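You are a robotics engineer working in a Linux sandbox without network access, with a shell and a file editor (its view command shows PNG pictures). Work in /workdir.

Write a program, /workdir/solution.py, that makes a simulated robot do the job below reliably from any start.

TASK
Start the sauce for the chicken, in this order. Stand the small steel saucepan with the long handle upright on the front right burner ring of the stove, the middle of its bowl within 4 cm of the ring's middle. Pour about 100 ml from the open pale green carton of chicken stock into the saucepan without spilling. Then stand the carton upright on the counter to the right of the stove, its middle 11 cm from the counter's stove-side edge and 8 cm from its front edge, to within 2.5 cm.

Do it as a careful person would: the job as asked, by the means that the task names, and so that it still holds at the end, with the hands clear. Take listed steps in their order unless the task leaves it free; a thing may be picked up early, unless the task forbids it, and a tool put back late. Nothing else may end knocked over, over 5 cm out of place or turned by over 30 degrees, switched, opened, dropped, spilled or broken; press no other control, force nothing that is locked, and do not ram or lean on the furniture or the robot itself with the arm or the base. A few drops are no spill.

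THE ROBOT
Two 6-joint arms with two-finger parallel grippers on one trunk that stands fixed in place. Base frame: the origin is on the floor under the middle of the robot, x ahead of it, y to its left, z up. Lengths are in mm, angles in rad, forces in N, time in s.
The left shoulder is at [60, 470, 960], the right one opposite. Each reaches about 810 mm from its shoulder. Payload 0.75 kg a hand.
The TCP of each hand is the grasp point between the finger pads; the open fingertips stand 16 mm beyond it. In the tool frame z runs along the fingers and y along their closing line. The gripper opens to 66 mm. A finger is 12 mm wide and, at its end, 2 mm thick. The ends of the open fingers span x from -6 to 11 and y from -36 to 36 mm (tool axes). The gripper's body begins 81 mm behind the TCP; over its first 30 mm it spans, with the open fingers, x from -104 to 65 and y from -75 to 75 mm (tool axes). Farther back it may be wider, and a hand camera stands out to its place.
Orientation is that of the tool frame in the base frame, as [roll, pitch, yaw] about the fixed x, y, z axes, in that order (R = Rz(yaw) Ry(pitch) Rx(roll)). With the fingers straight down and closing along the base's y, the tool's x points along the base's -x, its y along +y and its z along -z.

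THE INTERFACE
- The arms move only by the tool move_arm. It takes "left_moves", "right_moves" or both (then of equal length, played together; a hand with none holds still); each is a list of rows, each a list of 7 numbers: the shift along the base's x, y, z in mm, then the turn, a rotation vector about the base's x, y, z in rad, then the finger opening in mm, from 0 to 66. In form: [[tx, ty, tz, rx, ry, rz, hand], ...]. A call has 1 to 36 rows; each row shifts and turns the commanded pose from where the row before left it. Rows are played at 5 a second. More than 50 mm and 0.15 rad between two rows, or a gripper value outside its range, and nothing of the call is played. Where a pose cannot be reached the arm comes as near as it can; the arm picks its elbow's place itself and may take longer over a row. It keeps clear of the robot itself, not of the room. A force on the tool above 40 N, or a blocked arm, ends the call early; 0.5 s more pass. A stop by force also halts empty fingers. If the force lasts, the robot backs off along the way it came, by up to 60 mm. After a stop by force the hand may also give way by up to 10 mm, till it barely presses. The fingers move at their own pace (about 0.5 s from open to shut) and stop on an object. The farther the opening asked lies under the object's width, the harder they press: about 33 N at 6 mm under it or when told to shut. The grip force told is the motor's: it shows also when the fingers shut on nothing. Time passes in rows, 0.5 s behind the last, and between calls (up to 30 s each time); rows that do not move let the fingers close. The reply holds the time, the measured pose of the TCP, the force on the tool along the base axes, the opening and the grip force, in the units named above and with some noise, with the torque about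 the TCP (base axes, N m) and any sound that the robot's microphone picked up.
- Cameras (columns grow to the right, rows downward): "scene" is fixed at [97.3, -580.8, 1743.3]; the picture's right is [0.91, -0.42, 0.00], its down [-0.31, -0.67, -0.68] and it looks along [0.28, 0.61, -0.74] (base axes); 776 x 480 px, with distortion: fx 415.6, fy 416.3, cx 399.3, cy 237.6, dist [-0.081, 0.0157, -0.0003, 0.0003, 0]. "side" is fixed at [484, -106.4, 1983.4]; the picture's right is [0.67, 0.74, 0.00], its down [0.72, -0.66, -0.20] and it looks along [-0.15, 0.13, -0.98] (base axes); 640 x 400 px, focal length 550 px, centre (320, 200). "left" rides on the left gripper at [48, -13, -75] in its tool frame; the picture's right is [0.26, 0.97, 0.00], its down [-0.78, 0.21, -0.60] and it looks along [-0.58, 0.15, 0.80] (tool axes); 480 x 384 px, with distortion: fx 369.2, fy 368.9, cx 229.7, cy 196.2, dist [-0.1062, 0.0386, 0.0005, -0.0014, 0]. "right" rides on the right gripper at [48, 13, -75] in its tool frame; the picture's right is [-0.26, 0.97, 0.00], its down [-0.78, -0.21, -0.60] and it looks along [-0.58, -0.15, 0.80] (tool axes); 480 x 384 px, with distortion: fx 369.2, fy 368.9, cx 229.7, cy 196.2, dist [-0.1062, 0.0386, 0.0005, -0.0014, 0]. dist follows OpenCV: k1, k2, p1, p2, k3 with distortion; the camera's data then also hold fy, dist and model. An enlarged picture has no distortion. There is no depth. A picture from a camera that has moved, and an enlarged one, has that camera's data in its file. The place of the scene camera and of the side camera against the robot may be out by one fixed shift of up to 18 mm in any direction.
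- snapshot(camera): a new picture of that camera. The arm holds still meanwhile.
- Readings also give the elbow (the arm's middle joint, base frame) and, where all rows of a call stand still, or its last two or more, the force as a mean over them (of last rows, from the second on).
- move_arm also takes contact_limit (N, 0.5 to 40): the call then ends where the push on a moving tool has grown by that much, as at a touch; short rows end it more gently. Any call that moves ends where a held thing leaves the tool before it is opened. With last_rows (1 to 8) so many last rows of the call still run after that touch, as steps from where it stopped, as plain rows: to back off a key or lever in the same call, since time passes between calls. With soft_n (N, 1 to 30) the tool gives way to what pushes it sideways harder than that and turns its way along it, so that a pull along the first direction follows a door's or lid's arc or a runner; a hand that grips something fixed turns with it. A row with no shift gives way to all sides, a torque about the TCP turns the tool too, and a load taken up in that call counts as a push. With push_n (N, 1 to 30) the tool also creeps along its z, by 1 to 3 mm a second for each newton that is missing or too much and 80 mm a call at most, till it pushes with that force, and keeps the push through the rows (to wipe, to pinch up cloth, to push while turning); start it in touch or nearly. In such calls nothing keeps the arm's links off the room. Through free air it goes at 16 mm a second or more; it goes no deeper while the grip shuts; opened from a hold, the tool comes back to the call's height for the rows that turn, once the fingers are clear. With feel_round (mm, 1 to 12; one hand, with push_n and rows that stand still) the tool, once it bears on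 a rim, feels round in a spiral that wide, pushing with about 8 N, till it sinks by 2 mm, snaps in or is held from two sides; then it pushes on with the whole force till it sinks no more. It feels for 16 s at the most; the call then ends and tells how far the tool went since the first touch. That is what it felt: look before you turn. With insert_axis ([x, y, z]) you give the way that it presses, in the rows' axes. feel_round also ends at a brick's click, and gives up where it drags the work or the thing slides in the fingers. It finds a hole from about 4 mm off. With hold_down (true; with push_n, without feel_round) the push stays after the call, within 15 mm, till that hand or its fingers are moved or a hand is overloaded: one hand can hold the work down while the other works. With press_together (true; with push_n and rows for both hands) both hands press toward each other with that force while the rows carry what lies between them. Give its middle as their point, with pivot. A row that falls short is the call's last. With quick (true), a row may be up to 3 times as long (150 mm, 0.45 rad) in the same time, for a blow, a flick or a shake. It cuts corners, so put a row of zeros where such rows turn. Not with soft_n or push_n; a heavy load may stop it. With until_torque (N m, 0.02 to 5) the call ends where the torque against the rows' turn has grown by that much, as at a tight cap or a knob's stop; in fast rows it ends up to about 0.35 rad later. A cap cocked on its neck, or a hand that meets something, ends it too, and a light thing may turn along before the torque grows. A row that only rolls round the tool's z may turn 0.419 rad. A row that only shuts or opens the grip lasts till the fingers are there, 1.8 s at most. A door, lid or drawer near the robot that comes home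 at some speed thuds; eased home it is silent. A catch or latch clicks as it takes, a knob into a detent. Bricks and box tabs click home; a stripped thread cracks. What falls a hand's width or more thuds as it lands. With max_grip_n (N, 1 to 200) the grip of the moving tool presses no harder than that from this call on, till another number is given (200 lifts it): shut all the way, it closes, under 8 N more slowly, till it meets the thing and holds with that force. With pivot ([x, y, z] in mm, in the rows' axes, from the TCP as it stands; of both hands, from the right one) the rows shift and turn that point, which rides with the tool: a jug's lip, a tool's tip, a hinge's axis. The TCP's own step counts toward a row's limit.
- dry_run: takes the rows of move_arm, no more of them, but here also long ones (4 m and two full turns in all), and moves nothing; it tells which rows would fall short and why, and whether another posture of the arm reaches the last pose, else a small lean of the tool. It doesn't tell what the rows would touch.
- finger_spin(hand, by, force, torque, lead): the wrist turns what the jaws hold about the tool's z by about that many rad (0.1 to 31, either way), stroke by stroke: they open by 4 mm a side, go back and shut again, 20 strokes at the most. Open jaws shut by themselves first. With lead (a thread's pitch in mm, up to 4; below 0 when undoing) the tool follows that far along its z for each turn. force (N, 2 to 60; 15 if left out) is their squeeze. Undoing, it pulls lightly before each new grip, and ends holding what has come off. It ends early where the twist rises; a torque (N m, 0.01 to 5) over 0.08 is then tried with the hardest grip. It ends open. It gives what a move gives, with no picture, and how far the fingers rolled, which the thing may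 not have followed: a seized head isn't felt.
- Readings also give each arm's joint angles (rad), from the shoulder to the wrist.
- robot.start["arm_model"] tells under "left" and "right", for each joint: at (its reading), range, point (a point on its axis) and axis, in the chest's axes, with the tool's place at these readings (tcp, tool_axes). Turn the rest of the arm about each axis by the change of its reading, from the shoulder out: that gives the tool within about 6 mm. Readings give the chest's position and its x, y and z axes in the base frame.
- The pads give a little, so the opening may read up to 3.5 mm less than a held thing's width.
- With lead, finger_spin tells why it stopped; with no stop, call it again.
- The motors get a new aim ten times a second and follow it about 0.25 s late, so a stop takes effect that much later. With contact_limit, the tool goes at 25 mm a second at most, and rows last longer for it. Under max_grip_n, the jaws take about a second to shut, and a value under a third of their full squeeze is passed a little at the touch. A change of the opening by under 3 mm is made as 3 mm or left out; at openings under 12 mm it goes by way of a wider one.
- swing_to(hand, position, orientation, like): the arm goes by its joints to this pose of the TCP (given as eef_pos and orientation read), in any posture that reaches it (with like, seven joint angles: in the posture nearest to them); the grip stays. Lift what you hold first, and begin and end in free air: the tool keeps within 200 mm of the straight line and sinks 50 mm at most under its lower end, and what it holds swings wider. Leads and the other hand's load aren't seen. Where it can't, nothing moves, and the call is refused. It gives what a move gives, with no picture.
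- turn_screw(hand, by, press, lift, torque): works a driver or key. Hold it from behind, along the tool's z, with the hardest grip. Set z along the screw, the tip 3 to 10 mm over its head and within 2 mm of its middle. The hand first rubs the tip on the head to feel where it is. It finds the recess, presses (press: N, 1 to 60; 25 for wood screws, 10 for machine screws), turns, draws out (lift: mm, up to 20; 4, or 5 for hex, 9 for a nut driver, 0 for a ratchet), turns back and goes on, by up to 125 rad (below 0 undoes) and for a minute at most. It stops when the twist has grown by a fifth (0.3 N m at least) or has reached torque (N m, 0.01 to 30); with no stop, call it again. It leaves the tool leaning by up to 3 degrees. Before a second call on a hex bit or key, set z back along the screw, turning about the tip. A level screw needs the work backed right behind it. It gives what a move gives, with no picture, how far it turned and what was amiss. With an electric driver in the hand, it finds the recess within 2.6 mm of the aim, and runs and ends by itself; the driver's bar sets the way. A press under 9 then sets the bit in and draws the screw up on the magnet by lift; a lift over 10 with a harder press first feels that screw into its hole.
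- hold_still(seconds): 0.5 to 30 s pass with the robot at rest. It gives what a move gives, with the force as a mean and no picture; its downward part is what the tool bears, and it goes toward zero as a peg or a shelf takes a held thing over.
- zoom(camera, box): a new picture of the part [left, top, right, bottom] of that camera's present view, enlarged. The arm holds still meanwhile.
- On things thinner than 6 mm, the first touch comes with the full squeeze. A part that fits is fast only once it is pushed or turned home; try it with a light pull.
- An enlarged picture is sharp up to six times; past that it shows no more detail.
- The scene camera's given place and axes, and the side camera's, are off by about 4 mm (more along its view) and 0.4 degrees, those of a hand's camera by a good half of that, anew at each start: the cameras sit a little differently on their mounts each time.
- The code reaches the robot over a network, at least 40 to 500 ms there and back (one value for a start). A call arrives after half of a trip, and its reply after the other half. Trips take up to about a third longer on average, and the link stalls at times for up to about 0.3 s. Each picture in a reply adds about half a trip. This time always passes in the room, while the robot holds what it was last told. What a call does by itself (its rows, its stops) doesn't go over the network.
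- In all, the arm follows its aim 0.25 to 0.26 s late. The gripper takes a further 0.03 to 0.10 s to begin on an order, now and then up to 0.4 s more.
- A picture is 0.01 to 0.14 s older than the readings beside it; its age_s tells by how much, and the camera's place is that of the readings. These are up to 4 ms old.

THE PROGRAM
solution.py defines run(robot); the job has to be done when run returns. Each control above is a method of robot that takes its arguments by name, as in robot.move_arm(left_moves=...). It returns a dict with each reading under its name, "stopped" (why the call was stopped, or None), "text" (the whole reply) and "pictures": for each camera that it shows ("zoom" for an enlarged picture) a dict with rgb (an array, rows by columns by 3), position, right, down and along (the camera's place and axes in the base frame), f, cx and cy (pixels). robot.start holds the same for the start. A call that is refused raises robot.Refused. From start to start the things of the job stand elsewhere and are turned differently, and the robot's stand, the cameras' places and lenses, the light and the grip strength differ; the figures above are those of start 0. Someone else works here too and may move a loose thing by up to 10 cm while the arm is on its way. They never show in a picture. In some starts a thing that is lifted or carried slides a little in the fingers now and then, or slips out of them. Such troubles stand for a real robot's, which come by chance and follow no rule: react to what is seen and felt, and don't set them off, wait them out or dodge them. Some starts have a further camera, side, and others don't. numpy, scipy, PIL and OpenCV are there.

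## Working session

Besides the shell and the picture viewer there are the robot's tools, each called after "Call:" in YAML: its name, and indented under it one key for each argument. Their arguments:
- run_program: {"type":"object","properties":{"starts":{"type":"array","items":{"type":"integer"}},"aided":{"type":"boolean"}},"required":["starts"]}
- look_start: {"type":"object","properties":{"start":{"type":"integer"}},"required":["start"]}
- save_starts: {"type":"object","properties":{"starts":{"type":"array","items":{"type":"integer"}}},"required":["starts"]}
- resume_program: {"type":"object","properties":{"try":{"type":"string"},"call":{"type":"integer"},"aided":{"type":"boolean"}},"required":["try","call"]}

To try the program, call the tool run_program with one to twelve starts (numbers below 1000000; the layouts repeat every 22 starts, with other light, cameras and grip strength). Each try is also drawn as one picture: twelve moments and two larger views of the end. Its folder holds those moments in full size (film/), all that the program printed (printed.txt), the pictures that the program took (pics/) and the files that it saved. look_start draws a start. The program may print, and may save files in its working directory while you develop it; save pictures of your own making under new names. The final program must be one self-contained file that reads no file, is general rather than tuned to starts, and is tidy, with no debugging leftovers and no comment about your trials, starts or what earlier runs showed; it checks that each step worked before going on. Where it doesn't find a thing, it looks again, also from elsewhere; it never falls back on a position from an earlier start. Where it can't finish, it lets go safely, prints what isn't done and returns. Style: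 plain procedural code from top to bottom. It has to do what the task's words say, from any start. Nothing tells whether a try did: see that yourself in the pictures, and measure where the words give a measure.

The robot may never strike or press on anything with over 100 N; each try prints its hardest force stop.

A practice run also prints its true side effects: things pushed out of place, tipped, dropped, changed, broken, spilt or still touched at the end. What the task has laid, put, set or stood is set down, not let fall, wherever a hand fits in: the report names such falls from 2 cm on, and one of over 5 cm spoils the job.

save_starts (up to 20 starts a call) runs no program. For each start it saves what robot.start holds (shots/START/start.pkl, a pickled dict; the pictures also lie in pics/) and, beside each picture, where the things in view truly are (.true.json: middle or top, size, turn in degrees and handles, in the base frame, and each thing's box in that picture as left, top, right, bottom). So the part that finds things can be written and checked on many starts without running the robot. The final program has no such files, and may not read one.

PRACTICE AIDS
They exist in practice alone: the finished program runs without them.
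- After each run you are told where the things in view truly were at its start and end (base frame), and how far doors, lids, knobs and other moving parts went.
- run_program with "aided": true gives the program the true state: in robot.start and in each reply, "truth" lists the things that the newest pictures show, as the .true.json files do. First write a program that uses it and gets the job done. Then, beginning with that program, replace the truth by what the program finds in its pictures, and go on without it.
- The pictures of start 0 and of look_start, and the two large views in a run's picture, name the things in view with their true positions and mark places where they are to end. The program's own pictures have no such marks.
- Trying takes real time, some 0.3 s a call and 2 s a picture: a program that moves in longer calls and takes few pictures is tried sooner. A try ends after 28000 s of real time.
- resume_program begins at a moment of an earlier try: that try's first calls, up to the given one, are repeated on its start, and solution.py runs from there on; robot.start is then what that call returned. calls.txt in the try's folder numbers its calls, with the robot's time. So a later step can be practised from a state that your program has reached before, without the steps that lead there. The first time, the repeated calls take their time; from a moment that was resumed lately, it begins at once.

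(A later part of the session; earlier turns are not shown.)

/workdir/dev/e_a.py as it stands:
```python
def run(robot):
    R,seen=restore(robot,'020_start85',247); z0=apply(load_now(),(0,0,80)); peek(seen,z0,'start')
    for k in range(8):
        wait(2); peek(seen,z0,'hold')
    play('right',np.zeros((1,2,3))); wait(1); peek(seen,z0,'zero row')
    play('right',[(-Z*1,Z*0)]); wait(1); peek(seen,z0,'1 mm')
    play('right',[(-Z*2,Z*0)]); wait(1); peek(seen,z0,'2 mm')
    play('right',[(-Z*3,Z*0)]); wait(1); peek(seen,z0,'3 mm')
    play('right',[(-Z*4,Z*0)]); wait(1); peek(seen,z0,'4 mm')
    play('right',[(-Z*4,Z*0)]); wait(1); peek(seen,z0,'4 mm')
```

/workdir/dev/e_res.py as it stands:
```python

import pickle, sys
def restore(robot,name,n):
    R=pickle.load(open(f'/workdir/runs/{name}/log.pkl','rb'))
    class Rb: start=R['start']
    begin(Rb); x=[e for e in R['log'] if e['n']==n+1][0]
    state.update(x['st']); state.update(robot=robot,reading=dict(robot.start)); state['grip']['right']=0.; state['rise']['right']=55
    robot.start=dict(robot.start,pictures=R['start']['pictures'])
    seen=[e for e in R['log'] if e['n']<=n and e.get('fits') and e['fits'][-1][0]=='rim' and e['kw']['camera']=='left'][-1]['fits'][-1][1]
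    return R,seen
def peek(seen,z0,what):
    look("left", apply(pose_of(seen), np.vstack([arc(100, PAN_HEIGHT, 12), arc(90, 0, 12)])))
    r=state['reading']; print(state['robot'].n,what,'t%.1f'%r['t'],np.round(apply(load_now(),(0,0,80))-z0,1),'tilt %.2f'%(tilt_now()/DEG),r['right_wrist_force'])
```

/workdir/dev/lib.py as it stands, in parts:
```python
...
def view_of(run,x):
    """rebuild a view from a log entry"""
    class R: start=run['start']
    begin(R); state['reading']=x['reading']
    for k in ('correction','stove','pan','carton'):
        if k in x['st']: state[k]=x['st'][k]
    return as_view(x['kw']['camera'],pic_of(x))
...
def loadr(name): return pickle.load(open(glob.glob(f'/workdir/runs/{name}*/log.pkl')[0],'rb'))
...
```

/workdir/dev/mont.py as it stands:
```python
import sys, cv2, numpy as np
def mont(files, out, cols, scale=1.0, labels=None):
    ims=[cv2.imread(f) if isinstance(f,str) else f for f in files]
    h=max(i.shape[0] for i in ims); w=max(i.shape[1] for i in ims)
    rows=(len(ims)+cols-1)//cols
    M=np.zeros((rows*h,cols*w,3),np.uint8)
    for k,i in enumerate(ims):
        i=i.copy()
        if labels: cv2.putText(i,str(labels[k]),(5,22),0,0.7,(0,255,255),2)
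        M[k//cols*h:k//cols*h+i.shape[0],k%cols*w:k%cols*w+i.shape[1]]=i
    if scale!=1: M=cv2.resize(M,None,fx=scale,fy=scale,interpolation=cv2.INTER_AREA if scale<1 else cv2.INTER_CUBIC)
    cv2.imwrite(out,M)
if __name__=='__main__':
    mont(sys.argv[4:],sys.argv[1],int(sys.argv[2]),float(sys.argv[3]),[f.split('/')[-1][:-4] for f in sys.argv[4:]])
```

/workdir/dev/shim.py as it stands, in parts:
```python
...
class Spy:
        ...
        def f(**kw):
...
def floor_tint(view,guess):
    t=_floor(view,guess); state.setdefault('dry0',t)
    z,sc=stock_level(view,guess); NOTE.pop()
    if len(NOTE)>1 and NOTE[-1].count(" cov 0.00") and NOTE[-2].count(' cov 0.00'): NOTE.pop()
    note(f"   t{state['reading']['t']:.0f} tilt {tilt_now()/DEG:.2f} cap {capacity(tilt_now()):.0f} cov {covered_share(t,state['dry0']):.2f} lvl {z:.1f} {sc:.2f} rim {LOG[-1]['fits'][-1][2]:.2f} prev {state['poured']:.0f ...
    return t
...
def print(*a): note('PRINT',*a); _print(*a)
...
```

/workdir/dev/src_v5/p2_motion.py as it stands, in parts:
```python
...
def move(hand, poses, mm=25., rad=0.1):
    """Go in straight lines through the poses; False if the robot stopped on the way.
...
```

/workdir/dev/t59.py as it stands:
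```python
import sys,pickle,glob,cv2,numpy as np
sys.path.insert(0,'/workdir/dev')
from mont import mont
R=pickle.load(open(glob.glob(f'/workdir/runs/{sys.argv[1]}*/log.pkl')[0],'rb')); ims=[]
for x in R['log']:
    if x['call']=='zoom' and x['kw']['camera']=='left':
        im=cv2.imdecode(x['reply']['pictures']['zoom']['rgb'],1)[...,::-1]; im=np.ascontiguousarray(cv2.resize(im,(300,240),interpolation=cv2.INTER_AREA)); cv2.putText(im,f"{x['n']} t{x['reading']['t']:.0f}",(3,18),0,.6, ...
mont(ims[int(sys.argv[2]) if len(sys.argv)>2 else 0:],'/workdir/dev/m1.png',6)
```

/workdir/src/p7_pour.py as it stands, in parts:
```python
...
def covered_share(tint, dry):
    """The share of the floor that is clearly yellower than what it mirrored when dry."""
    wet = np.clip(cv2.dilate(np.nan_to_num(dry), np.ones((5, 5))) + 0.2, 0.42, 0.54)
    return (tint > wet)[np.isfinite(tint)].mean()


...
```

View /workdir/dev/m1.png

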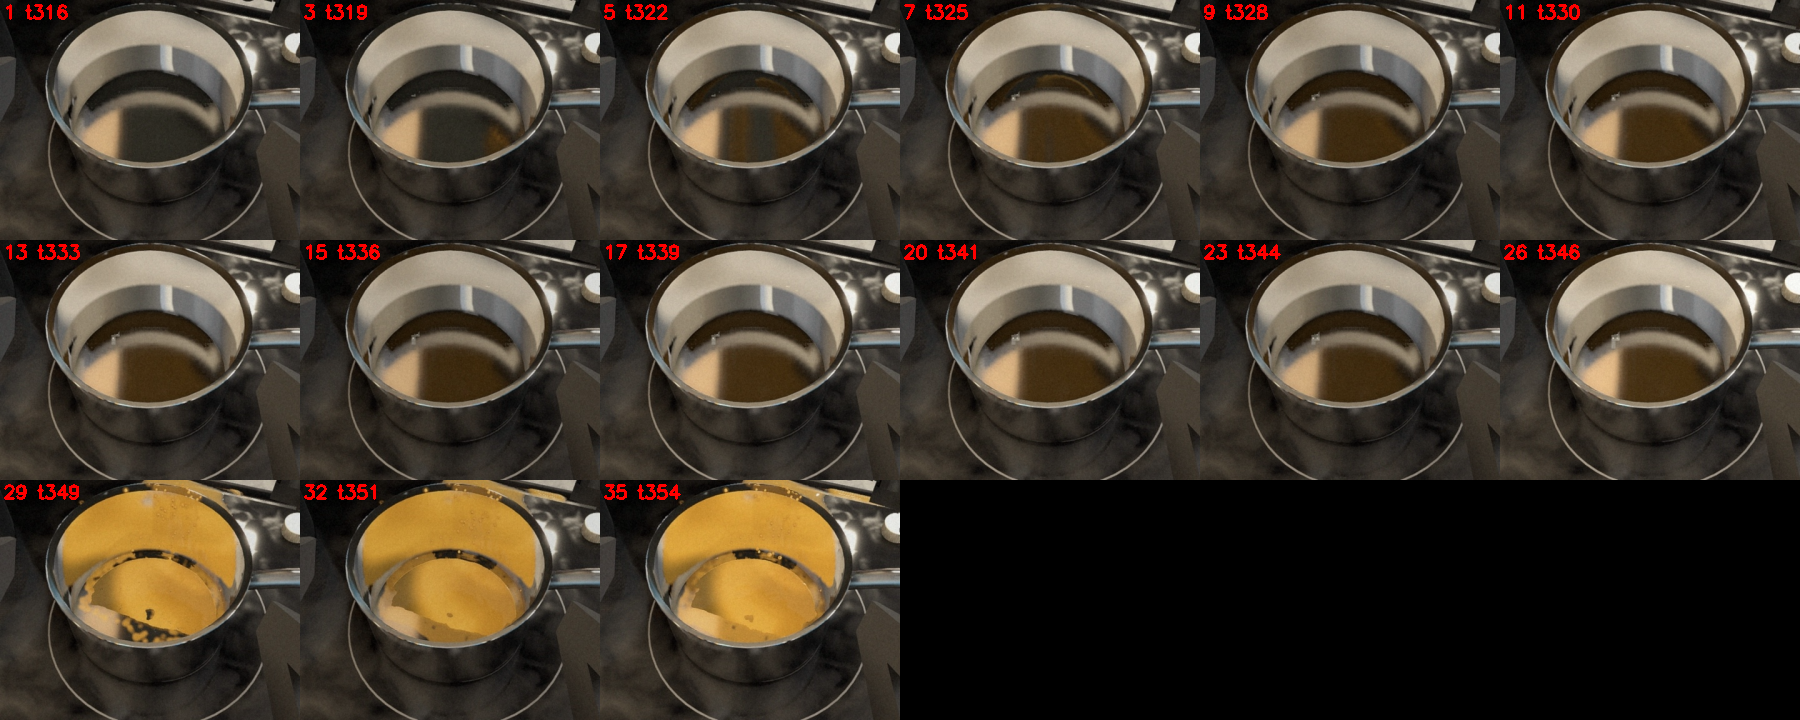

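```bash
cd /workdir && export OMP_NUM_THREADS=1
grep -vE "^[0-9]+    t[0-9]|tilt .* gone" runs/020_start72/notes.txt | sed -n 1,70p | cut -c1-150; for d in runs/020_*; do echo $d $(grep -E "AUDIT" $d/notes.txt) $(grep -E "SLID" $d/notes.txt | awk '{printf "%s@%s ",$3,$6}'); done
cat > dev/t60.py <<'EOF'
exec(open('/workdir/dev/lib.py').read())
import os
for d in sorted(glob.glob('/workdir/runs/01[789]_*')+glob.glob('/workdir/runs/020_*')):
    nm=os.path.basename(d); R=loadr(nm)
    xs=[x for x in R['log'] if x['call']=='zoom' and x['kw']['camera']=='left' and x.get('fits') and x['fits'][-1][0]=='rim' and x['st'].get('load')]
    o=[]
    for x in xs[-2:]:
        t=floor_tint(view_of(R,x),x['fits'][-1][1]); o.append('%.2f(%.2f)'%(covered_share(t,np.zeros_like(t)),np.nanpercentile(t,10)))
    print(nm[1:3],nm[-2:],*o,end=' | ')
EOF
python3 dev/t60.py
```

```text
0    calibrate_right_camera right finger at [-2.  -2.6 -0.7] 0.0 [-0.2  0.1 -0.1] sh 0.81
4    fit_stove scene ring err [-3.9  9.3 -0.6] -0.0 [ 0.1  0.1 -0. ] sh 0.65 mark 2.16
7    take_bearings right ring err [-4.5  4.7  1.6] -0.0 [1.5 3.2 0.1] sh 0.80
11    take_bearings right ring err [-9.2  6.9 11.7] 0.0 [-0.   4.8 -0.3] sh 0.75
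14 STOVE [503.1 105.8] [510. 100.]
16    fit_pan scene pan err [-3.8 10.6  8.8] -0.3 [ 0.1 -0.   0. ] sh 0.84 mark 1.39
16 FOUND pan [-87.1 146.4] -88 true [-88.9 147.9]
18    fit_carton scene carton err [-8.   4.5 -1.1] -0.5 [-0.  0. -0.] sh 0.71 mark 1.13
19    fit_carton scene carton err [ 63.5 -32.8  -2.1] 17.6 [-0. -0. -0.] sh 0.44 mark 0.68
20    fit_carton scene carton err [-6.8 96.5 -0.1] 1.6 [ 0. -0. -0.] sh 0.48 mark 0.72
21    fit_carton scene carton err [ 83.  -48.5   0.3] -79.9 [ 0.  0. -0.] sh 0.46 mark 0.55
21 FOUND carton [ -49.1 -231. ] 90 true [ -48. -231.]
21 TAKE pan left cost 1.0 [ 0.3  0.  -1. ] [126.3   0.  176.8] [ 0.3  0.  -1. ] to yaw 110
28    line_up left pan err [ 1.9 -3.  -2.9] -0.1 [-3.7  0.5  0.2] sh 0.80
33    line_up left pan err [ 2.  -3.1 -4.1] -0.9 [-4.2  0.5  0.3] sh 0.63
38   held [126.5  -0.   68.7] 10.3 bias [ 7.1 -7.5]
59   down from [ 0.1 -0.3 27.3] to [2.3 0.3 1.5] tilt 0.1
66    fit_pan scene pan err [-7.4 15.6  5.1] 0.2 [0.1 0.  0. ] sh 0.57 mark 1.07
67    fit_pan scene pan err [-7.6 17.5  6.6] 0.1 [ 0.1 -0.   0. ] sh 0.60 mark 1.10
68    fit_pan scene pan err [-6.7 11.6  1.7] 0.3 [ 0. -0.  0.] sh 0.49 mark 0.98
69    fit_pan scene pan err [-7.8 19.4  8.2] -22.0 [ 0.1 -0.   0. ] sh 0.73 mark 1.26
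69 FOUND pan [-0.6 -6.5] -93 true [  0.3 -12.4]
71    fit_carton scene carton err [-8.   4.7 -1. ] -0.4 [-0.  0. -0.] sh 0.72 mark 1.14
72    fit_carton scene carton err [-8.   4.2 -1.2] -0.5 [-0.  0. -0.] sh 0.71 mark 1.11
73    fit_carton scene carton err [ 63.5 -33.1  -2.3] 17.5 [-0. -0. -0.] sh 0.45 mark 0.72
74    fit_carton scene carton err [ 83.1 -48.4   0.3] -80.4 [ 0.  0. -0.] sh 0.44 mark 0.53
75    fit_carton scene carton err [ 74.6 -22.1  -0.5] -61.3 [-0.  0. -0.] sh 0.56 mark 0.68
75 FOUND carton [ -49.1 -230.9] 90 true [ -48. -231.]
75 PRINT Trouble: there is no way to take the carton for pouring.
77    fit_pan scene pan err [-7.6 16.9  6. ] 0.2 [0.1 0.  0. ] sh 0.63 mark 1.14
78    fit_pan scene pan err [-7.7 16.7  5.9] 0.2 [0.1 0.  0. ] sh 0.62 mark 1.13
79    fit_pan scene pan err [-6.9 13.3  2.9] 0.1 [ 0. -0.  0.] sh 0.49 mark 0.98
80    fit_pan scene pan err [-8.  14.   3.7] 0.2 [ 0.  0. -0.] sh 0.56 mark 1.06
81    fit_pan scene pan err [ -95.8 -151.4   -1.2] -89.6 [-0. -0.  0.] sh 0.42 mark 0.66
81 FOUND pan [-0.5 -7.1] 109 true [  0.3 -12.4]
83    fit_carton scene carton err [-8.   4.7 -0.9] -0.5 [-0.  0. -0.] sh 0.72 mark 1.14
84    fit_carton scene carton err [-8.   4.2 -1.2] -0.4 [-0.  0. -0.] sh 0.72 mark 1.13
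85    fit_carton scene carton err [ 63.5 -33.   -2.2] 17.7 [-0. -0. -0.] sh 0.41 mark 0.66
86    fit_carton scene carton err [ 83.  -48.5   0.3] -79.9 [ 0.  0. -0.] sh 0.47 mark 0.56
87    fit_carton scene carton err [ 74.6 -21.5  -0.4] -61.8 [-0.  0. -0.] sh 0.59 mark 0.71
87 FOUND carton [ -49.1 -230.9] 90 true [ -48. -231.]
87 TAKE carton right cost 4.4 [ 0.4  0.  -0.9] [-40.  30. 217.] [ 0.4  0.  -0.9] to yaw 15
94    line_up right carton err [ 1.1  1.9 -5.4] 0.3 [ 3.1  2.  -0. ] sh 0.98
99    line_up right carton err [-0.1  2.  -2.6] -0.4 [3.2 2.3 0.2] sh 1.00
106   held [  9.9   1.1 132.1] 56.6 bias [ 7.8 -4. ]
135   down from [-102.  -263.4   27.4] to [-103.1 -263.4   15.1] tilt 1.5
142    fit_pan scene pan err [-7.7 16.6  5.5] 0.2 [0.1 0.  0. ] sh 0.55 mark 1.05
143    fit_pan scene pan err [-7.5 15.9  5. ] 0.2 [ 0.1  0.  -0. ] sh 0.51 mark 0.98
144    fit_pan scene pan err [-6.7 12.9  2.5] 0.2 [ 0. -0.  0.] sh 0.45 mark 0.91
145    fit_pan scene pan err [  -5.8 -152.3   -1.6] 5.4 [-0.  0. -0.] sh 0.42 mark 0.63
146    fit_pan scene pan err [-7.9 13.7  3.2] 0.2 [ 0.  0. -0.] sh 0.47 mark 0.94
146 FOUND pan [-0.5 -6.9] 109 true [  0.3 -12.4]
148    fit_carton scene carton err [-8.5  0.1 -3.2] -2.2 [-0.  0. -0.] sh 0.83 mark 1.23
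148 FOUND carton [-115.1 -266.5] 12 true [-114. -265.]
151    look_into_pan left rim err [-12.4  -1.3  -5.2] 0.2 [-3.3 -0.6  0.3] sh 0.81
151 TAKE carton right cost 2.5 [ 1.   0.  -0.3] [-40. -30. 217.] [ 0.6  0.  -0.8] to yaw 6
155    line_up right carton err [1.9 5.1 7.8] 1.0 [ 0.5  3.1 -0.4] sh 0.88
160    line_up right carton err [-1.3  6.2  7.8] 1.2 [ 1.3  3.3 -0.5] sh 0.96
173   held [-12.8   0.5 107.7] 56.6 bias [6.6 1.9]
188    watch_pan left rim err [-12.2  -2.1  -5.4] 0.2 [-3.4 -0.7  0.3] sh 0.83
331    watch_pan left rim err [-12.5  -2.1  -5.6] 0.2 [-3.3 -0.5  0.3] sh 0.89
335   SLID 4.8 at tilt 82
361 AUDIT level 13.2 0.22 est 105 fill 242.19681794486291
390   down from [ -80.  -310.3   25.6] to [ -73.3 -305.     0.1] tilt 1.6
400    fit_pan scene pan err [-7.7 16.5  6. ] 0.1 [0.1 0.  0. ] sh 0.67 mark 1.21
400 FOUND pan [-0.5 -7.4] 109 true [  0.3 -12.4]
402    fit_carton scene carton err [-8.2  4.  -1.3] -1.2 [-0.  0.  0.] sh 0.88 mark 1.34
402 FOUND carton [ -76.2 -319.9] -5 true [ -75. -320.]
402 PRINT Done: about 105 ml are in the pan.
runs/020_start46 350 AUDIT level 12.4 0.21 est 97 fill 234.68239334147933 -4.5@91
runs/020_start49 356 AUDIT level 11.8 0.33 est 96 fill 228.1709460016062
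runs/020_start53 313 AUDIT level 11.6 0.23 est 98 fill 346.4358613945569
runs/020_start57 348 AUDIT level 10.8 0.21 est 95 fill 309.65058754047436 2.9@0
runs/020_start62 331 AUDIT level 12.0 0.18 est 100 fill 306.55767735213607 5.5@0 10.0@8
runs/020_start64 340 AUDIT level 12.6 0.26 est 101 fill 314.46158967880257 4.3@0 9.6@14
runs/020_start72 361 AUDIT level 13.2 0.22 est 105 fill 242.19681794486291 4.8@82
runs/020_start73 307 AUDIT level 11.8 0.20 est 101 fill 308.25809437625645
runs/020_start74 396 AUDIT level 12.4 0.24 est 105 fill 220.9810271372698 5.1@6 9.7@14 14.6@0
runs/020_start75 335 AUDIT level 11.6 0.34 est 101 fill 285.4210846740018
runs/020_start84 337 AUDIT level 12.2 0.23 est 99 fill 293.9685119667364
runs/020_start85 308 AUDIT level 8.2 0.55 est 98 fill 314.2567783006913 4.8@0
17 44 1.00(0.61) 1.00(0.63) | 17 45 1.00(0.70) 1.00(0.67) | 17 50 1.00(0.63) 1.00(0.65) | 17 52 0.99(0.62) 1.00(0.60) | 17 54 1.00(0.60) 1.00(0.57) | 17 58 1.00(0.68) 1.00(0.67) | 17 59 1.00(0.71) 1.00(0.71) | 17 64 1.00(0.56) 1.00(0.57) | 18 46 1.00(0.59) 1.00(0.57) | 18 48 1.00(0.56) 1.00(0.58) | 18 49 1.00(0.65) 1.00(0.64) | 18 51 1.00(0.70) 1.00(0.68) | 18 55 1.00(0.72) 1.00(0.69) | 18 56 1.00(0.71) 1.00(0.71) | 18 57 1.00(0.60) 1.00(0.58) | 18 60 0.99(0.67) 0.99(0.64) | 18 61 1.00(0.63) 1.00(0.62) | 18 62 1.00(0.61) 1.00(0.60) | 18 63 0.99(0.60) 1.00(0.59) | 18 65 1.00(0.68) 1.00(0.68) | 19 46 1.00(0.61) 0.99(0.58) | 19 49 1.00(0.67) 1.00(0.66) | 19 55 1.00(0.70) 1.00(0.71) | 19 57 1.00(0.60) 1.00(0.58) | 19 62 1.00(0.62) 1.00(0.60) | 19 63 1.00(0.62) 1.00(0.61) | 19 64 0.99(0.51) 1.00(0.51) | 19 66 1.00(0.68) 1.00(0.67) | 19 67 1.00(0.65) 1.00(0.65) | 19 69 1.00(0.64) 1.00(0.68) | 19 74 1.00(0.53) 1.00(0.52) | 19 76 0.99(0.63) 1.00(0.70) | 20 46 1.00(0.56) 1.00(0.54) | 20 49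 1.00(0.68) 1.00(0.65) | 20 53 1.00(0.67) 1.00(0.67) | 20 57 1.00(0.68) 1.00(0.62) | 20 62 1.00(0.62) 1.00(0.60) | 20 64 1.00(0.51) 1.00(0.51) | 20 72 1.00(0.64) 1.00(0.63) | 20 73 1.00(0.65) 1.00(0.66) | 20 74 1.00(0.59) 1.00(0.56) | 20 75 1.00(0.61) 1.00(0.58) | 20 84 1.00(0.56) 1.00(0.54) | 20 85 0.86(0.36) 0.60(0.08) | 
```

```bash
cd /workdir && ls && ls src dev && wc -l src/*.py && cat src/p1*.py src/p2*.py
```

```text
__pycache__
dev
pics
runs
shots
solution.py
src
start0
dev:
base.py
e1.py
e2.py
e3.py
e4.py
e5.py
e6.py
e7.py
e8.py
e_a.py
e_res.py
e_slide.py
ed.py
floors_017.pkl
geo.py
lib.py
m1.png
m2.png
mem.sh
mk.sh
mont.py
o0.txt
o1.txt
pics.py
shim.py
src_v1
src_v2
src_v3
src_v4
src_v5
summ.py
t1.py
t10.py
t11.py
t12.py
t13.py
t14.py
t15.py
t16.py
t17.py
t18.py
t19.py
t2.py
t20.py
t21.py
t22.py
t23.py
t3.py
t30.py
t31.py
t32.py
t33.py
t34.py
t35.py
t36.py
t37.py
t38.py
t39.py
t3b.py
t40.py
t41.py
t42.py
t43.py
t44.py
t45.py
t46.py
t47.py
t48.py
t49.py
t5.py
t50.py
t51.py
t52.py
t53.py
t54.py
t55.py
t56.py
t57.py
t58.py
t59.py
t6.py
t60.py
t7.py
t8.py
t9.py
top.pkl
v10.pkl
vis.py
x0scene.npy

src:
p1_core.py
p2_motion.py
p3_vision.py
p4_plan.py
p5_find.py
p6_handle.py
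p7_pour.py
p8_main.py
  262 src/p1_core.py
  104 src/p2_motion.py
  270 src/p3_vision.py
  166 src/p4_plan.py
  135 src/p5_find.py
  170 src/p6_handle.py
  140 src/p7_pour.py
   70 src/p8_main.py
 1317 total
"""Saucepan onto the front right ring, 100 ml of stock into it, carton onto the counter.

Lengths are in mm, angles in rad. Poses are 4 x 4 matrices in the robot's base frame.
"""
import itertools

import cv2
import numpy as np
from scipy.ndimage import gaussian_filter1d
from scipy.optimize import least_squares
from scipy.spatial.transform import Rotation

DEG = np.pi / 180
X, Y, Z = np.eye(3)

# The arm: link lengths, and the joint ranges from the shoulder to the wrist.
SHOULDER = {"left": np.array([60., 470., 960.]), "right": np.array([60., -470., 960.])}
UPPER_ARM, FOREARM, HAND, ELBOW_BEND = 305.9, 300., 200., 0.196
JOINT_LOW = np.array([-3.05, -1.81, 0.30, -3.05, -1.83, -3.05])
JOINT_HIGH = np.array([3.05, 1.22, 3.10, 3.05, 2.19, 3.05])
OPEN = 66.

# Balls (x, y, z, radius) that cover the hand, in its tool frame.
FINGER_BALLS = np.array([(2, s * y, z, r) for s in (-1, 1)
                         for y, z, r in ((35, 9, 7), (42, -25, 13), (52, -60, 20))])
PALM_BALLS = np.array([(0, -55, -98, 21), (0, 55, -98, 21), (0, -28, -110, 27), (0, 28, -110, 27),
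                       (50, -13, -85, 16), (50, 13, -85, 16), (-80, 0, -108, 30),
                       (-45, 0, -125, 22), (0, 0, -155, 40), (0, 0, -205, 48)])

# The saucepan: origin under the middle of its bowl, x along the handle.
PAN_RADIUS, PAN_HEIGHT, HANDLE_END, HANDLE_RADIUS = 77., 85., 243., 7.5
WALL_RADIUS, WALL_TOP = 71.6, 82.2
FLOOR_RADIUS, FLOOR_HEIGHT = 60., 5.8
SPLASH_ML, POOL_ML = 11., 44.      # poured when the first splash shows, and more if it fills the floor
HANDLE_GRIP = 125.

# The carton: origin under its middle, x along its wide faces, which the fingers hold.
CARTON_HALF, CARTON_HEIGHT = np.array([45., 29.]), 165.
SPOUT_TOP, SPOUT_RADIUS, SPOUT_OUTSIDE, SPOUT_FLANGE = 177., 11., 12.5, 16.
CAVITY, LIP_DEPTH = np.array([88., 56., 163.]), 20.5

# The stove: origin in the middle of the front right ring, x to the back, y to the left.
WORKTOP = 912.
RINGS = ((0, 0, 103.5), (0, 0, 62), (0, 367, 83.5), (0, 367, 49.5), (262, 386, 73.5),
         (262, 386, 43.5))
COUNTER_CORNER = np.array([-160., -200.])

# The job. Things are carried LIFT above the worktop; the carton is gripped anew at STAGE.
CARTON_PLACE = COUNTER_CORNER + (80, -110)
WANTED_ML, ENOUGH_ML = 100., 82.
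LIFT = 27.
STAGE = COUNTER_CORNER + (60, -62)

# Room to keep clear of, round the stove: middle x, y, half sizes x, y, rounding, low, high.
WORKTOP_BLOCK = np.array([(200, 0, 375, 2000, 0, -900, 0)])
KEEP_OUT = np.array([
    (400, 180, 310, 390, 0, 388, 900),      # microwave
    (60, 30, 0, 0, 30, 440, 900),           # its handle
    (400, -340, 321, 130, 0, 0, 325),       # espresso machine
    (77, -356, 0, 0, 67, 185, 337),         # its head
    (42, -366, 0, 12, 34, 0, 130),          # its jug
    (100, -349, 0, 10, 108, 0, 45),         # its tray
    (267, -10, 0, 40, 105, 0, 150),         # back right ring
    (200, 195, 0, 0, 60, 0, 390),           # utensil rest
    (-110, -150, 0, 0, 16, 0, 11),          # the carton's cap
    (0, -950, 260, 520, 0, 0, 45),          # things on the right counter
    (300, -950, 270, 460, 0, 0, 260),
    (300, 900, 380, 300, 0, 0, 70),         # things on the left counter
    (400, 900, 300, 300, 0, 0, 400)])

state = {}


class Trouble(Exception):
    """A step did not work."""


# ---------------------------------------------------------------- geometry

def unit(v):
    v = np.asarray(v, float)
    return v / np.maximum(np.linalg.norm(v, axis=-1, keepdims=True), 1e-9)


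def wrap(angle):
    return (angle + np.pi) % (2 * np.pi) - np.pi


def pose(place=(0, 0, 0), turn=(0, 0, 0)):
    """The pose with this origin and this rotation vector."""
    result = np.eye(4)
    result[:3, :3] = cv2.Rodrigues(np.array(turn, float))[0]
    result[:3, 3] = place
    return result


def turn(vector):
    return pose(turn=vector)


def standing(x, y, yaw, z=WORKTOP):
    return pose((x, y, z), Z * yaw)


def on_stove(place, yaw=0.):
    """An upright pose given in the stove's frame."""
    return state["stove"] @ standing(*place, yaw, 0)


def apart(a, b):
    return np.linalg.norm(a[:2, 3] - b[:2, 3])


def yaw_of(where):
    return np.arctan2(where[1, 0], where[0, 0])


def apply(where, points):
    return np.asarray(points, float) @ where[:3, :3].T + where[:3, 3]


def step_between(a, b):
    """Shift and rotation vector, along the base axes, that lead from pose a to pose b."""
    return b[:3, 3] - a[:3, 3], Rotation.from_matrix(b[:3, :3] @ a[:3, :3].T).as_rotvec()


def stepped(where, shift, spin):
    return pose(where[:3, 3] + shift, spin) @ pose(-where[:3, 3]) @ where


def line_of_poses(a, b, mm=25., rad=0.1):
    """Evenly spaced poses after a, up to b."""
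    shift, spin = step_between(a, b)
    n = int(np.ceil(max(np.linalg.norm(shift) / mm, np.linalg.norm(spin) / rad, 1e-3)))
    return [stepped(a, shift * k / n, spin * k / n) for k in range(1, n + 1)]


def through(poses, mm=25., rad=0.1):
    return [p for a, b in zip(poses, poses[1:]) for p in line_of_poses(a, b, mm, rad)]


# ---------------------------------------------------------------- reach and clearance

def tool_pose(hand, q):
    return (pose(SHOULDER[hand], Z * q[0]) @ turn(Y * (q[1] + ELBOW_BEND))
            @ pose(Z * UPPER_ARM, Y * (q[2] - ELBOW_BEND)) @ pose(Z * FOREARM, Z * q[3])
            @ turn(Y * q[4]) @ pose(Z * HAND, Z * q[5]))


def joints_for(hand, tool, near=None):
    """Joint angles for a tool pose, on the wrist's branch nearest to `near`; None out of reach."""
    wrist = tool[:3, 3] - HAND * tool[:3, 2] - SHOULDER[hand]
    d = np.linalg.norm(wrist)
    if not 130 < d < UPPER_ARM + FOREARM - 2:
        return None
    heading, lean = np.arctan2(wrist[1], wrist[0]), np.arccos(wrist[2] / d)
    upper = lean - np.arccos((UPPER_ARM ** 2 + d * d - FOREARM ** 2) / (2 * UPPER_ARM * d))
    fore = lean + np.arccos((FOREARM ** 2 + d * d - UPPER_ARM ** 2) / (2 * FOREARM * d))
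    m = (turn(Z * heading) @ turn(Y * fore))[:3, :3].T @ tool[:3, :3]
    q = np.array([heading, upper - ELBOW_BEND, fore - upper + ELBOW_BEND,
                  np.arctan2(m[1, 2], m[0, 2]), np.arccos(np.clip(m[2, 2], -1, 1)),
                  np.arctan2(m[2, 1], -m[2, 0])])
    if near is not None:
        flipped = q * [1, 1, 1, 1, -1, 1] + [0, 0, 0, np.pi, 0, np.pi]
        q = near + min(wrap(q - near), wrap(flipped - near), key=lambda v: v @ v)
    return q if (q > JOINT_LOW).all() and (q < JOINT_HIGH).all() else None


def joints_along(hand, path, q=None):
    """Joint angles along a path; None if it leaves the reach or whirls the wrist round."""
    result = []
    for tool in path:
        after = joints_for(hand, tool, q)
        if after is None or (q is not None and np.abs(after - q).max() > 0.6):
            return None
        result.append(after)
        q = after
    return np.array(result)


def ease(qs):
    """How far (rad) postures stay from the joints' ends, the full stretch and a straight wrist."""
    return min((qs - JOINT_LOW).min(), (JOINT_HIGH - qs).min(), np.abs(qs[:, 4]).min())


def placed_balls(where, balls):
    return np.column_stack([apply(where, balls[:, :3]), balls[:, 3]])


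def arm_balls(hand, q):
    tool = tool_pose(hand, q)
    elbow = apply(pose(SHOULDER[hand], Z * q[0]) @ turn(Y * (q[1] + ELBOW_BEND)), Z * UPPER_ARM)
    forearm = np.linspace(apply(tool, -Z * HAND), elbow, 6)[1:]
    return np.vstack([placed_balls(tool, PALM_BALLS), placed_balls(tool, FINGER_BALLS),
                      np.column_stack([forearm, np.full(5, 42)])])


def handle_height(along):
    return 85. + (along - 182.) * 0.13


def handle_balls():
    return np.array([(r, 0, handle_height(r), 10) for r in np.linspace(90, HANDLE_END - 5, 8)])


def pan_balls():
    bowl = [(42 * np.cos(a), 42 * np.sin(a), 42, 36) for a in np.arange(8) * np.pi / 4]
    return np.vstack([bowl, handle_balls()])


def carton_balls():
    body = [(x, y, z, 14) for x in (-34, 0, 34) for y in (-18, 18) for z in np.linspace(11, 154, 6)]
    return np.array(body + [(0, 0, SPOUT_TOP - 10, 15)])


def pan_blocks(pan):
    handle = [(x, 0, 0, 0, 12, z - 12, z + 10) for x, _, z, _ in handle_balls()]
    return pan, np.array([(0, 0, 0, 0, PAN_RADIUS, 0, PAN_HEIGHT)] + handle)


def carton_blocks(carton):
    return carton, np.array([(0, 0, *CARTON_HALF, 0, 0, CARTON_HEIGHT),
                             (0, 0, 0, 0, 14, 0, SPOUT_TOP)])


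def surroundings(but=None, worktop=True):
    """The obstacles; whatever has not been found is taken to be anywhere."""
    feet = [(x, y, 0, 0, 85, 800, 1000) for x, y, _ in SHOULDER.values()]
    obstacles = [(np.eye(4), np.array(feet + [(-100, 0, 290, 650, 0, 0, 845)]))]
    if state["stove"] is None:
        return obstacles + [(np.eye(4), np.array([(800, 0, 500, 2000, 0, 0, 2000)]))]
    obstacles.append((state["stove"], np.vstack([KEEP_OUT] + [WORKTOP_BLOCK] * worktop)))
    for name, blocks in (("pan", pan_blocks), ("carton", carton_blocks)):
        if state[name] is None:
            obstacles.append((state["stove"], WORKTOP_BLOCK + (0, 0, 0, 0, 0, 0, SPOUT_TOP)))
        elif name != but:
            obstacles.append(blocks(state[name]))
    return obstacles


def clearance(balls, obstacles):
    """The least gap between balls and obstacles, each of which is a pose and its blocks."""
    least = np.inf
    for where, blocks in obstacles:
        p = apply(np.linalg.inv(where), balls[:, :3])[:, None]
        d = np.abs(p[..., :2] - blocks[:, :2]) - blocks[:, 2:4]
        flat = np.linalg.norm(np.maximum(d, 0), axis=-1) + np.minimum(d.max(-1), 0) - blocks[:, 4]
        high = np.maximum(blocks[:, 5] - p[..., 2], p[..., 2] - blocks[:, 6])
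        gap = (np.hypot(np.maximum(flat, 0), np.maximum(high, 0))
               + np.minimum(np.maximum(flat, high), 0))
        least = min(least, (gap - balls[:, 3:]).min())
    return least


def arm_clearance(hand, qs, obstacles):
    return clearance(np.vstack([arm_balls(hand, q) for q in qs]), obstacles)


def load_clearance(places, balls, obstacles):
    return clearance(np.vstack([placed_balls(p, balls) for p in places]), obstacles)


# ---------------------------------------------------------------- moving

def tool_now(hand):
    reading = state["reading"]
    spin = Rotation.from_euler("xyz", reading[hand + "_orientation"]).as_rotvec()
    return pose(reading[hand + "_eef_pos"], spin)


def joints_now(hand):
    q = np.delete(np.array(state["reading"][hand + "_joint angles"], float), 2)
    return q * [-1, 1, 1, -1, 1, -1] if hand == "left" else q


def opening_now(hand):
    return state["reading"][hand + "_gripper_width"]


def play(hand, steps):
    """Play (shift, turn) steps; False if the robot stopped before their end."""
    rows = [[*map(float, shift), *map(float, spin), state["grip"][hand]] for shift, spin in steps]
    for first in range(0, len(rows), 36):
        state["reading"] = state["robot"].move_arm(**{hand + "_moves": rows[first:first + 36]})
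        if state["reading"]["stopped"]:
            return False
    return True


def wait(seconds):
    state["reading"] = state["robot"].hold_still(seconds=seconds)


def move(hand, poses, mm=25., rad=0.1):
    """Go in straight lines through the poses; False if the robot stopped on the way.

    The joints' friction alone can stop a stretched arm, which therefore goes on more slowly.
    """
    for pace in (1, 0.3, 0.15):
        path = [tool_now(hand)]
        path += through(path + poses, pace * mm, pace * rad)
        if play(hand, [step_between(a, b) for a, b in zip(path, path[1:])]):
            return True
        if joints_now(hand)[2] > 1.4:
            break
        steps = np.linalg.norm([step_between(tool_now(hand), p) for p in poses], axis=-1)
        poses = poses[np.argmin(steps @ (1, HAND)):]
    return False


def follow(hand, tool, mm, rad):
    """Go straight to a pose in short calls, each of which makes up for the lag of the one before."""
    path = line_of_poses(tool_now(hand), tool, mm, rad)
    return all(move(hand, path[k:k + 4], 1.5 * mm, 1.5 * rad) for k in range(0, len(path), 4))


def settle(hand, tool, within=1.5, tries=3):
    """Take out what the soft joints lag behind a pose."""
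    for _ in range(tries):
        shift, spin = step_between(tool_now(hand), tool)
        miss = np.linalg.norm(shift)
        if (miss < within and np.linalg.norm(spin) < 0.008) or miss > 30:
            break
        spin *= min(1, 0.1 / max(np.linalg.norm(spin), 1e-6))
        play(hand, [(0.7 * shift, 0.7 * spin), (np.zeros(3), np.zeros(3))])


def set_grip(hand, opening):
    state["grip"][hand] = float(opening)
    play(hand, np.zeros((3, 2, 3)))
    return opening_now(hand)


def home_joints(heading=0., roll=0.):
    return np.array([heading, -0.85, 2.0, 0., 1.9, roll])


def travel(hand, goal):
    """Take the empty hand to the posture `goal` through free air, drawing back first if need be."""
    start, obstacles = joints_now(hand), surroundings()
    risen = [joints_for(hand, pose(Z * 60) @ tool_pose(hand, q), q) for q in (start, goal)]
    leaving = [[]] + [[q] for q in (risen[0], home_joints(start[0], start[5])) if q is not None]
    coming = [[]] + [[q] for q in (risen[1], home_joints(goal[0], goal[5])) if q is not None]
    best = None
    for first, last in itertools.product(leaving, coming):
        stops = [start] + first + last + [goal]
        qs = np.vstack([np.linspace(a, b, int(np.abs(b - a).max() / 0.06) + 2)[1:]
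                        for a, b in zip(stops, stops[1:])])
        gaps = np.array([clearance(arm_balls(hand, q), obstacles) for q in qs])
        merit = min(gaps.min(), 40) - 0.05 * np.maximum(40 - gaps, 0).sum() - 0.05 * len(qs)
        if best is None or merit > best[0]:
            best = merit, qs, gaps
    _, qs, gaps = best
    if gaps.min() < min(0, gaps[0] - 3):
        raise Trouble(f"there is no free way for the {hand} hand")
    if not move(hand, [tool_pose(hand, q) for q in qs[::-2][::-1]], mm=48., rad=0.14):
        raise Trouble(f"the {hand} hand met something on its way")
    settle(hand, tool_pose(hand, goal), within=6., tries=1)


def draw_back():
    for hand in SHOULDER:
        if np.abs(joints_now(hand) - home_joints()).max() > 0.15:
            travel(hand, home_joints())
```

```bash
cd /workdir && cat src/p7*.py src/p8*.py
```

```text
# ---------------------------------------------------------------- pouring

def capacity(tilt):
    """The ml that stay in the carton at a tilt."""
    heights = np.linspace(0, CAVITY[2], 100)
    surface = LIP_DEPTH * np.sin(tilt) + max(CAVITY[2] * np.cos(tilt), SPOUT_TOP * np.cos(tilt))
    depths = np.clip((surface - heights * np.cos(tilt)) / np.sin(tilt), 0, CAVITY[1])
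    return depths.mean() * CAVITY[0] * CAVITY[2] / 1000


def look_into_pan(plan):
    """Take the left hand to where it sees into the pan, clear of the pouring; gives the rim's place."""
    balls = np.vstack([arm_balls("right", q) for q in plan["qs"][::2]])
    swept = np.array([(x, y, 0, 0, r, z - r, z + r) for x, y, z, r in balls])
    busy = [(np.eye(4), swept)] + [carton_blocks(place) for place in plan["ending"]]
    for aside, least in ((85, 0.62), (60, 0.55), (110, 0.48)):
        headings = yaw_of(plan["ending"][0]) / DEG - aside + np.array([0, 20, -20, 40])
        q = plan_view("left", apply(state["pan"], Z * 45), headings, (54, 48, 60),
                      (350, 400, 460, 520), busy)
        if q is not None:
            travel("left", q)
            view = look("left")
            seen, share = locate(view, rim_outline, guess_of(state["pan"]), spread_in(view))
            if share > least and apart(pose_of(seen), state["pan"]) < 32:
                return seen
    raise Trouble("the left hand does not see the pan where it was")


def watch_pan(seen):
    """A close picture of the pan from the left hand, and the rim's place in it."""
    view = look("left", apply(pose_of(seen), np.vstack([arc(100, PAN_HEIGHT, 12), arc(90, 0, 12)])))
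    guess, share = locate(view, rim_outline, seen, [3, 3, 2, 0, 0.01, 0.01, 0.005])
    moved = eye_in(view, guess) @ np.linalg.inv(eye_in(view, seen))
    if share < 0.4 or np.linalg.norm(moved[:3, 3]) > 18:
        raise Trouble("the pan is not where it was")
    return view, guess


def floor_tint(view, guess):
    """The yellowness at points of the pan's floor; not a number where the floor is hidden."""
    xs, ys = np.meshgrid(*[np.linspace(-FLOOR_RADIUS, FLOOR_RADIUS, 61)] * 2)
    points = np.column_stack([xs.ravel(), ys.ravel(), np.full(xs.size, FLOOR_HEIGHT + 2)])
    eye = eye_in(view, guess)[:3, 3]
    at_rim = points + (eye - points) * (PAN_HEIGHT - points[:, 2:]) / (eye[2] - points[:, 2:])
    pixels = drawn(view, guess, points)[0]
    seen = ((np.hypot(*points.T[:2]) < FLOOR_RADIUS) & (np.hypot(*at_rim.T[:2]) < WALL_RADIUS - 4)
            & (sample(view["free"], pixels) > 0.99))
    if seen.mean() < 0.1:
        raise Trouble("the pan's floor is not to be seen")
    _, green, blue = np.log(sample(view["image"], pixels) + 15).T
    return np.where(seen, green - blue, np.nan).reshape(xs.shape)


def covered_share(tint, dry):
    """The share of the floor that is clearly yellower than what it mirrored when dry."""
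    wet = np.clip(cv2.dilate(np.nan_to_num(dry), np.ones((5, 5))) + 0.2, 0.42, 0.54)
    return (tint > wet)[np.isfinite(tint)].mean()


def tilt_on(spot, ml):
    """Tilt so much further that about so many ml leave the carton."""
    tilts = tilt_now() + np.linspace(0, 4 * DEG, 21)
    tilt = np.interp(ml, [capacity(tilts[0]) - capacity(t) for t in tilts], tilts)
    if tilt > 120 * DEG:
        raise Trouble("the carton is empty")
    carry([spot @ tilted_carton(tilt)], mm=8., rad=0.02)


def measure_fill(spot, seen):
    """Tilt in small steps until stock covers the pan's floor; gives how full the carton was.

    The tilt at the first splash tells that, if a pool follows that stays.
    """
    dry, fills = floor_tint(*watch_pan(seen)), []
    while True:
        tilt_on(spot, capacity(tilt_now()) / 18)
        wait(2)
        splash, kept = covered_share(floor_tint(*watch_pan(seen)), dry), capacity(tilt_now())
        if splash < 0.03:
            fills = []
            continue
        wait(20)
        state["poured"] = SPLASH_ML + POOL_ML * splash ** 2
        fills = fills[-2:] + [min(kept, capacity(tilt_now())) + state["poured"]]
        if covered_share(floor_tint(*watch_pan(seen)), dry) > 0.7:
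            return fills[0]


def note_poured():
    """Reckon from the tilt what has left the carton; gives the ml that are still missing."""
    gone = state["fill"] - capacity(tilt_now())
    state["poured"] = max(state["poured"], gone)
    return WANTED_ML - gone


def pour(spot, seen):
    """Tilt in ever smaller steps until the wanted amount has left the carton."""
    watch_pan(seen)
    carry([spot @ tilted_carton(tilt * DEG) for tilt in range(0, 45, 4)])
    if state["fill"] is None:
        state["fill"] = measure_fill(spot, seen)
    missing = note_poured()
    while missing > 6:
        watch_pan(seen)
        tilt_on(spot, np.clip(missing / 2, 5, 24))
        wait(3)
        missing = note_poured()
    wait(10)
    note_poured()
    watch_pan(seen)


def right_carton(spot):
    """Tilt the carton back along the way it came, and let its lip drip off over the pan."""
    for end, seconds in ((55 * DEG, 4), (0, 0.5)):
        if tilt_now() > end:
            tilts = np.arange(end, tilt_now(), 4 * DEG)[::-1]
            carry([spot @ tilted_carton(tilt) for tilt in tilts], mm=10., rad=0.05)
            wait(seconds)


def pour_stock(plan):
    """Pour while the left hand watches the pan, then stand the carton in its place."""
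    spot = plan["ending"][0] @ np.linalg.inv(tilted_carton(0))
    seen = look_into_pan(plan)
    take(plan)
    carry(plan["way"])
    try:
        pour(spot, seen)
    finally:
        if holding():
            right_carton(spot)
            onward = None
            if state["poured"] > ENOUGH_ML:
                onward = plan_carton_to_place([load_now()], [(0, [state["load"]["grip"]])], 100,
                                              joints_now("right"))
            carry(onward["way"] if onward else plan["way"][::-1], exactly=True)
    let_go()


# ---------------------------------------------------------------- the job

def begin(robot):
    pictures = robot.start["pictures"]
    state.clear()
    state.update(robot=robot, reading=robot.start, stove=None, pan=None, carton=None, load=None,
                 fill=None, poured=0., troubles=0, moves=dict(pan=0, carton=0),
                 grip=dict.fromkeys(SHOULDER, OPEN), rise=dict.fromkeys(SHOULDER, 0),
                 correction={camera: np.eye(4) for camera in pictures})
    state["mount"] = {hand: np.linalg.inv(tool_now(hand)) @ camera_pose(pictures[hand])
                      for hand in SHOULDER}


def steps_left():
    """What is still to do, by the latest look. A second go at a step is judged less strictly."""
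    def placed(name, place, strict, lenient):
        within = lenient if state["moves"][name] > 1 or (name == "pan" and state["poured"]) else strict
        return state[name] is not None and apart(state[name], on_stove(place)) < within

    done = {"stand the pan on the ring": placed("pan", (0, 0), 26, 32),
            "pour the stock": state["poured"] > ENOUGH_ML,
            "stand the carton in its place": placed("carton", CARTON_PLACE, 14, 18)}
    return [step for step in done if not done[step]]


def look_round():
    draw_back()
    if state["stove"] is None:
        find("stove")
        take_bearings()
    for name in ("pan", "carton"):
        find(name)
        draw_back()


def do_step(step):
    if step == "stand the pan on the ring":
        shift_thing(plan_pan_to_ring(), "the pan to the ring")
        state["moves"]["pan"] += 1
    elif step == "pour the stock":
        goals = pouring_goals(state["pan"])
        plan = plan_pouring(state["carton"], goals)
        if plan and (plan["cost"] < 3 or apart(state["carton"], on_stove(STAGE)) < 25):
            pour_stock(plan)
            state["moves"]["carton"] = 1
        else:
            shift_thing(plan_carton_to_stage(goals), "the carton for pouring")
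    else:
        plan = plan_carton_to_place(both_ways_round(state["carton"]), carton_approaches(), 55)
        shift_thing(plan, "the carton to its place")
        state["moves"]["carton"] += 1


def run(robot):
    begin(robot)
    calibrate_right_camera()
    for _ in range(24):
        try:
            look_round()
            if not steps_left():
                print(f"Done: about {state['poured']:.0f} ml are in the pan.")
                return
            do_step(steps_left()[0])
        except (Trouble, robot.Refused) as trouble:
            print(f"Trouble: {trouble}.")
            let_go()
            state["troubles"] += 1
            if state["troubles"] == 14:
                break
    print("Not done:", "; ".join(steps_left()))
```

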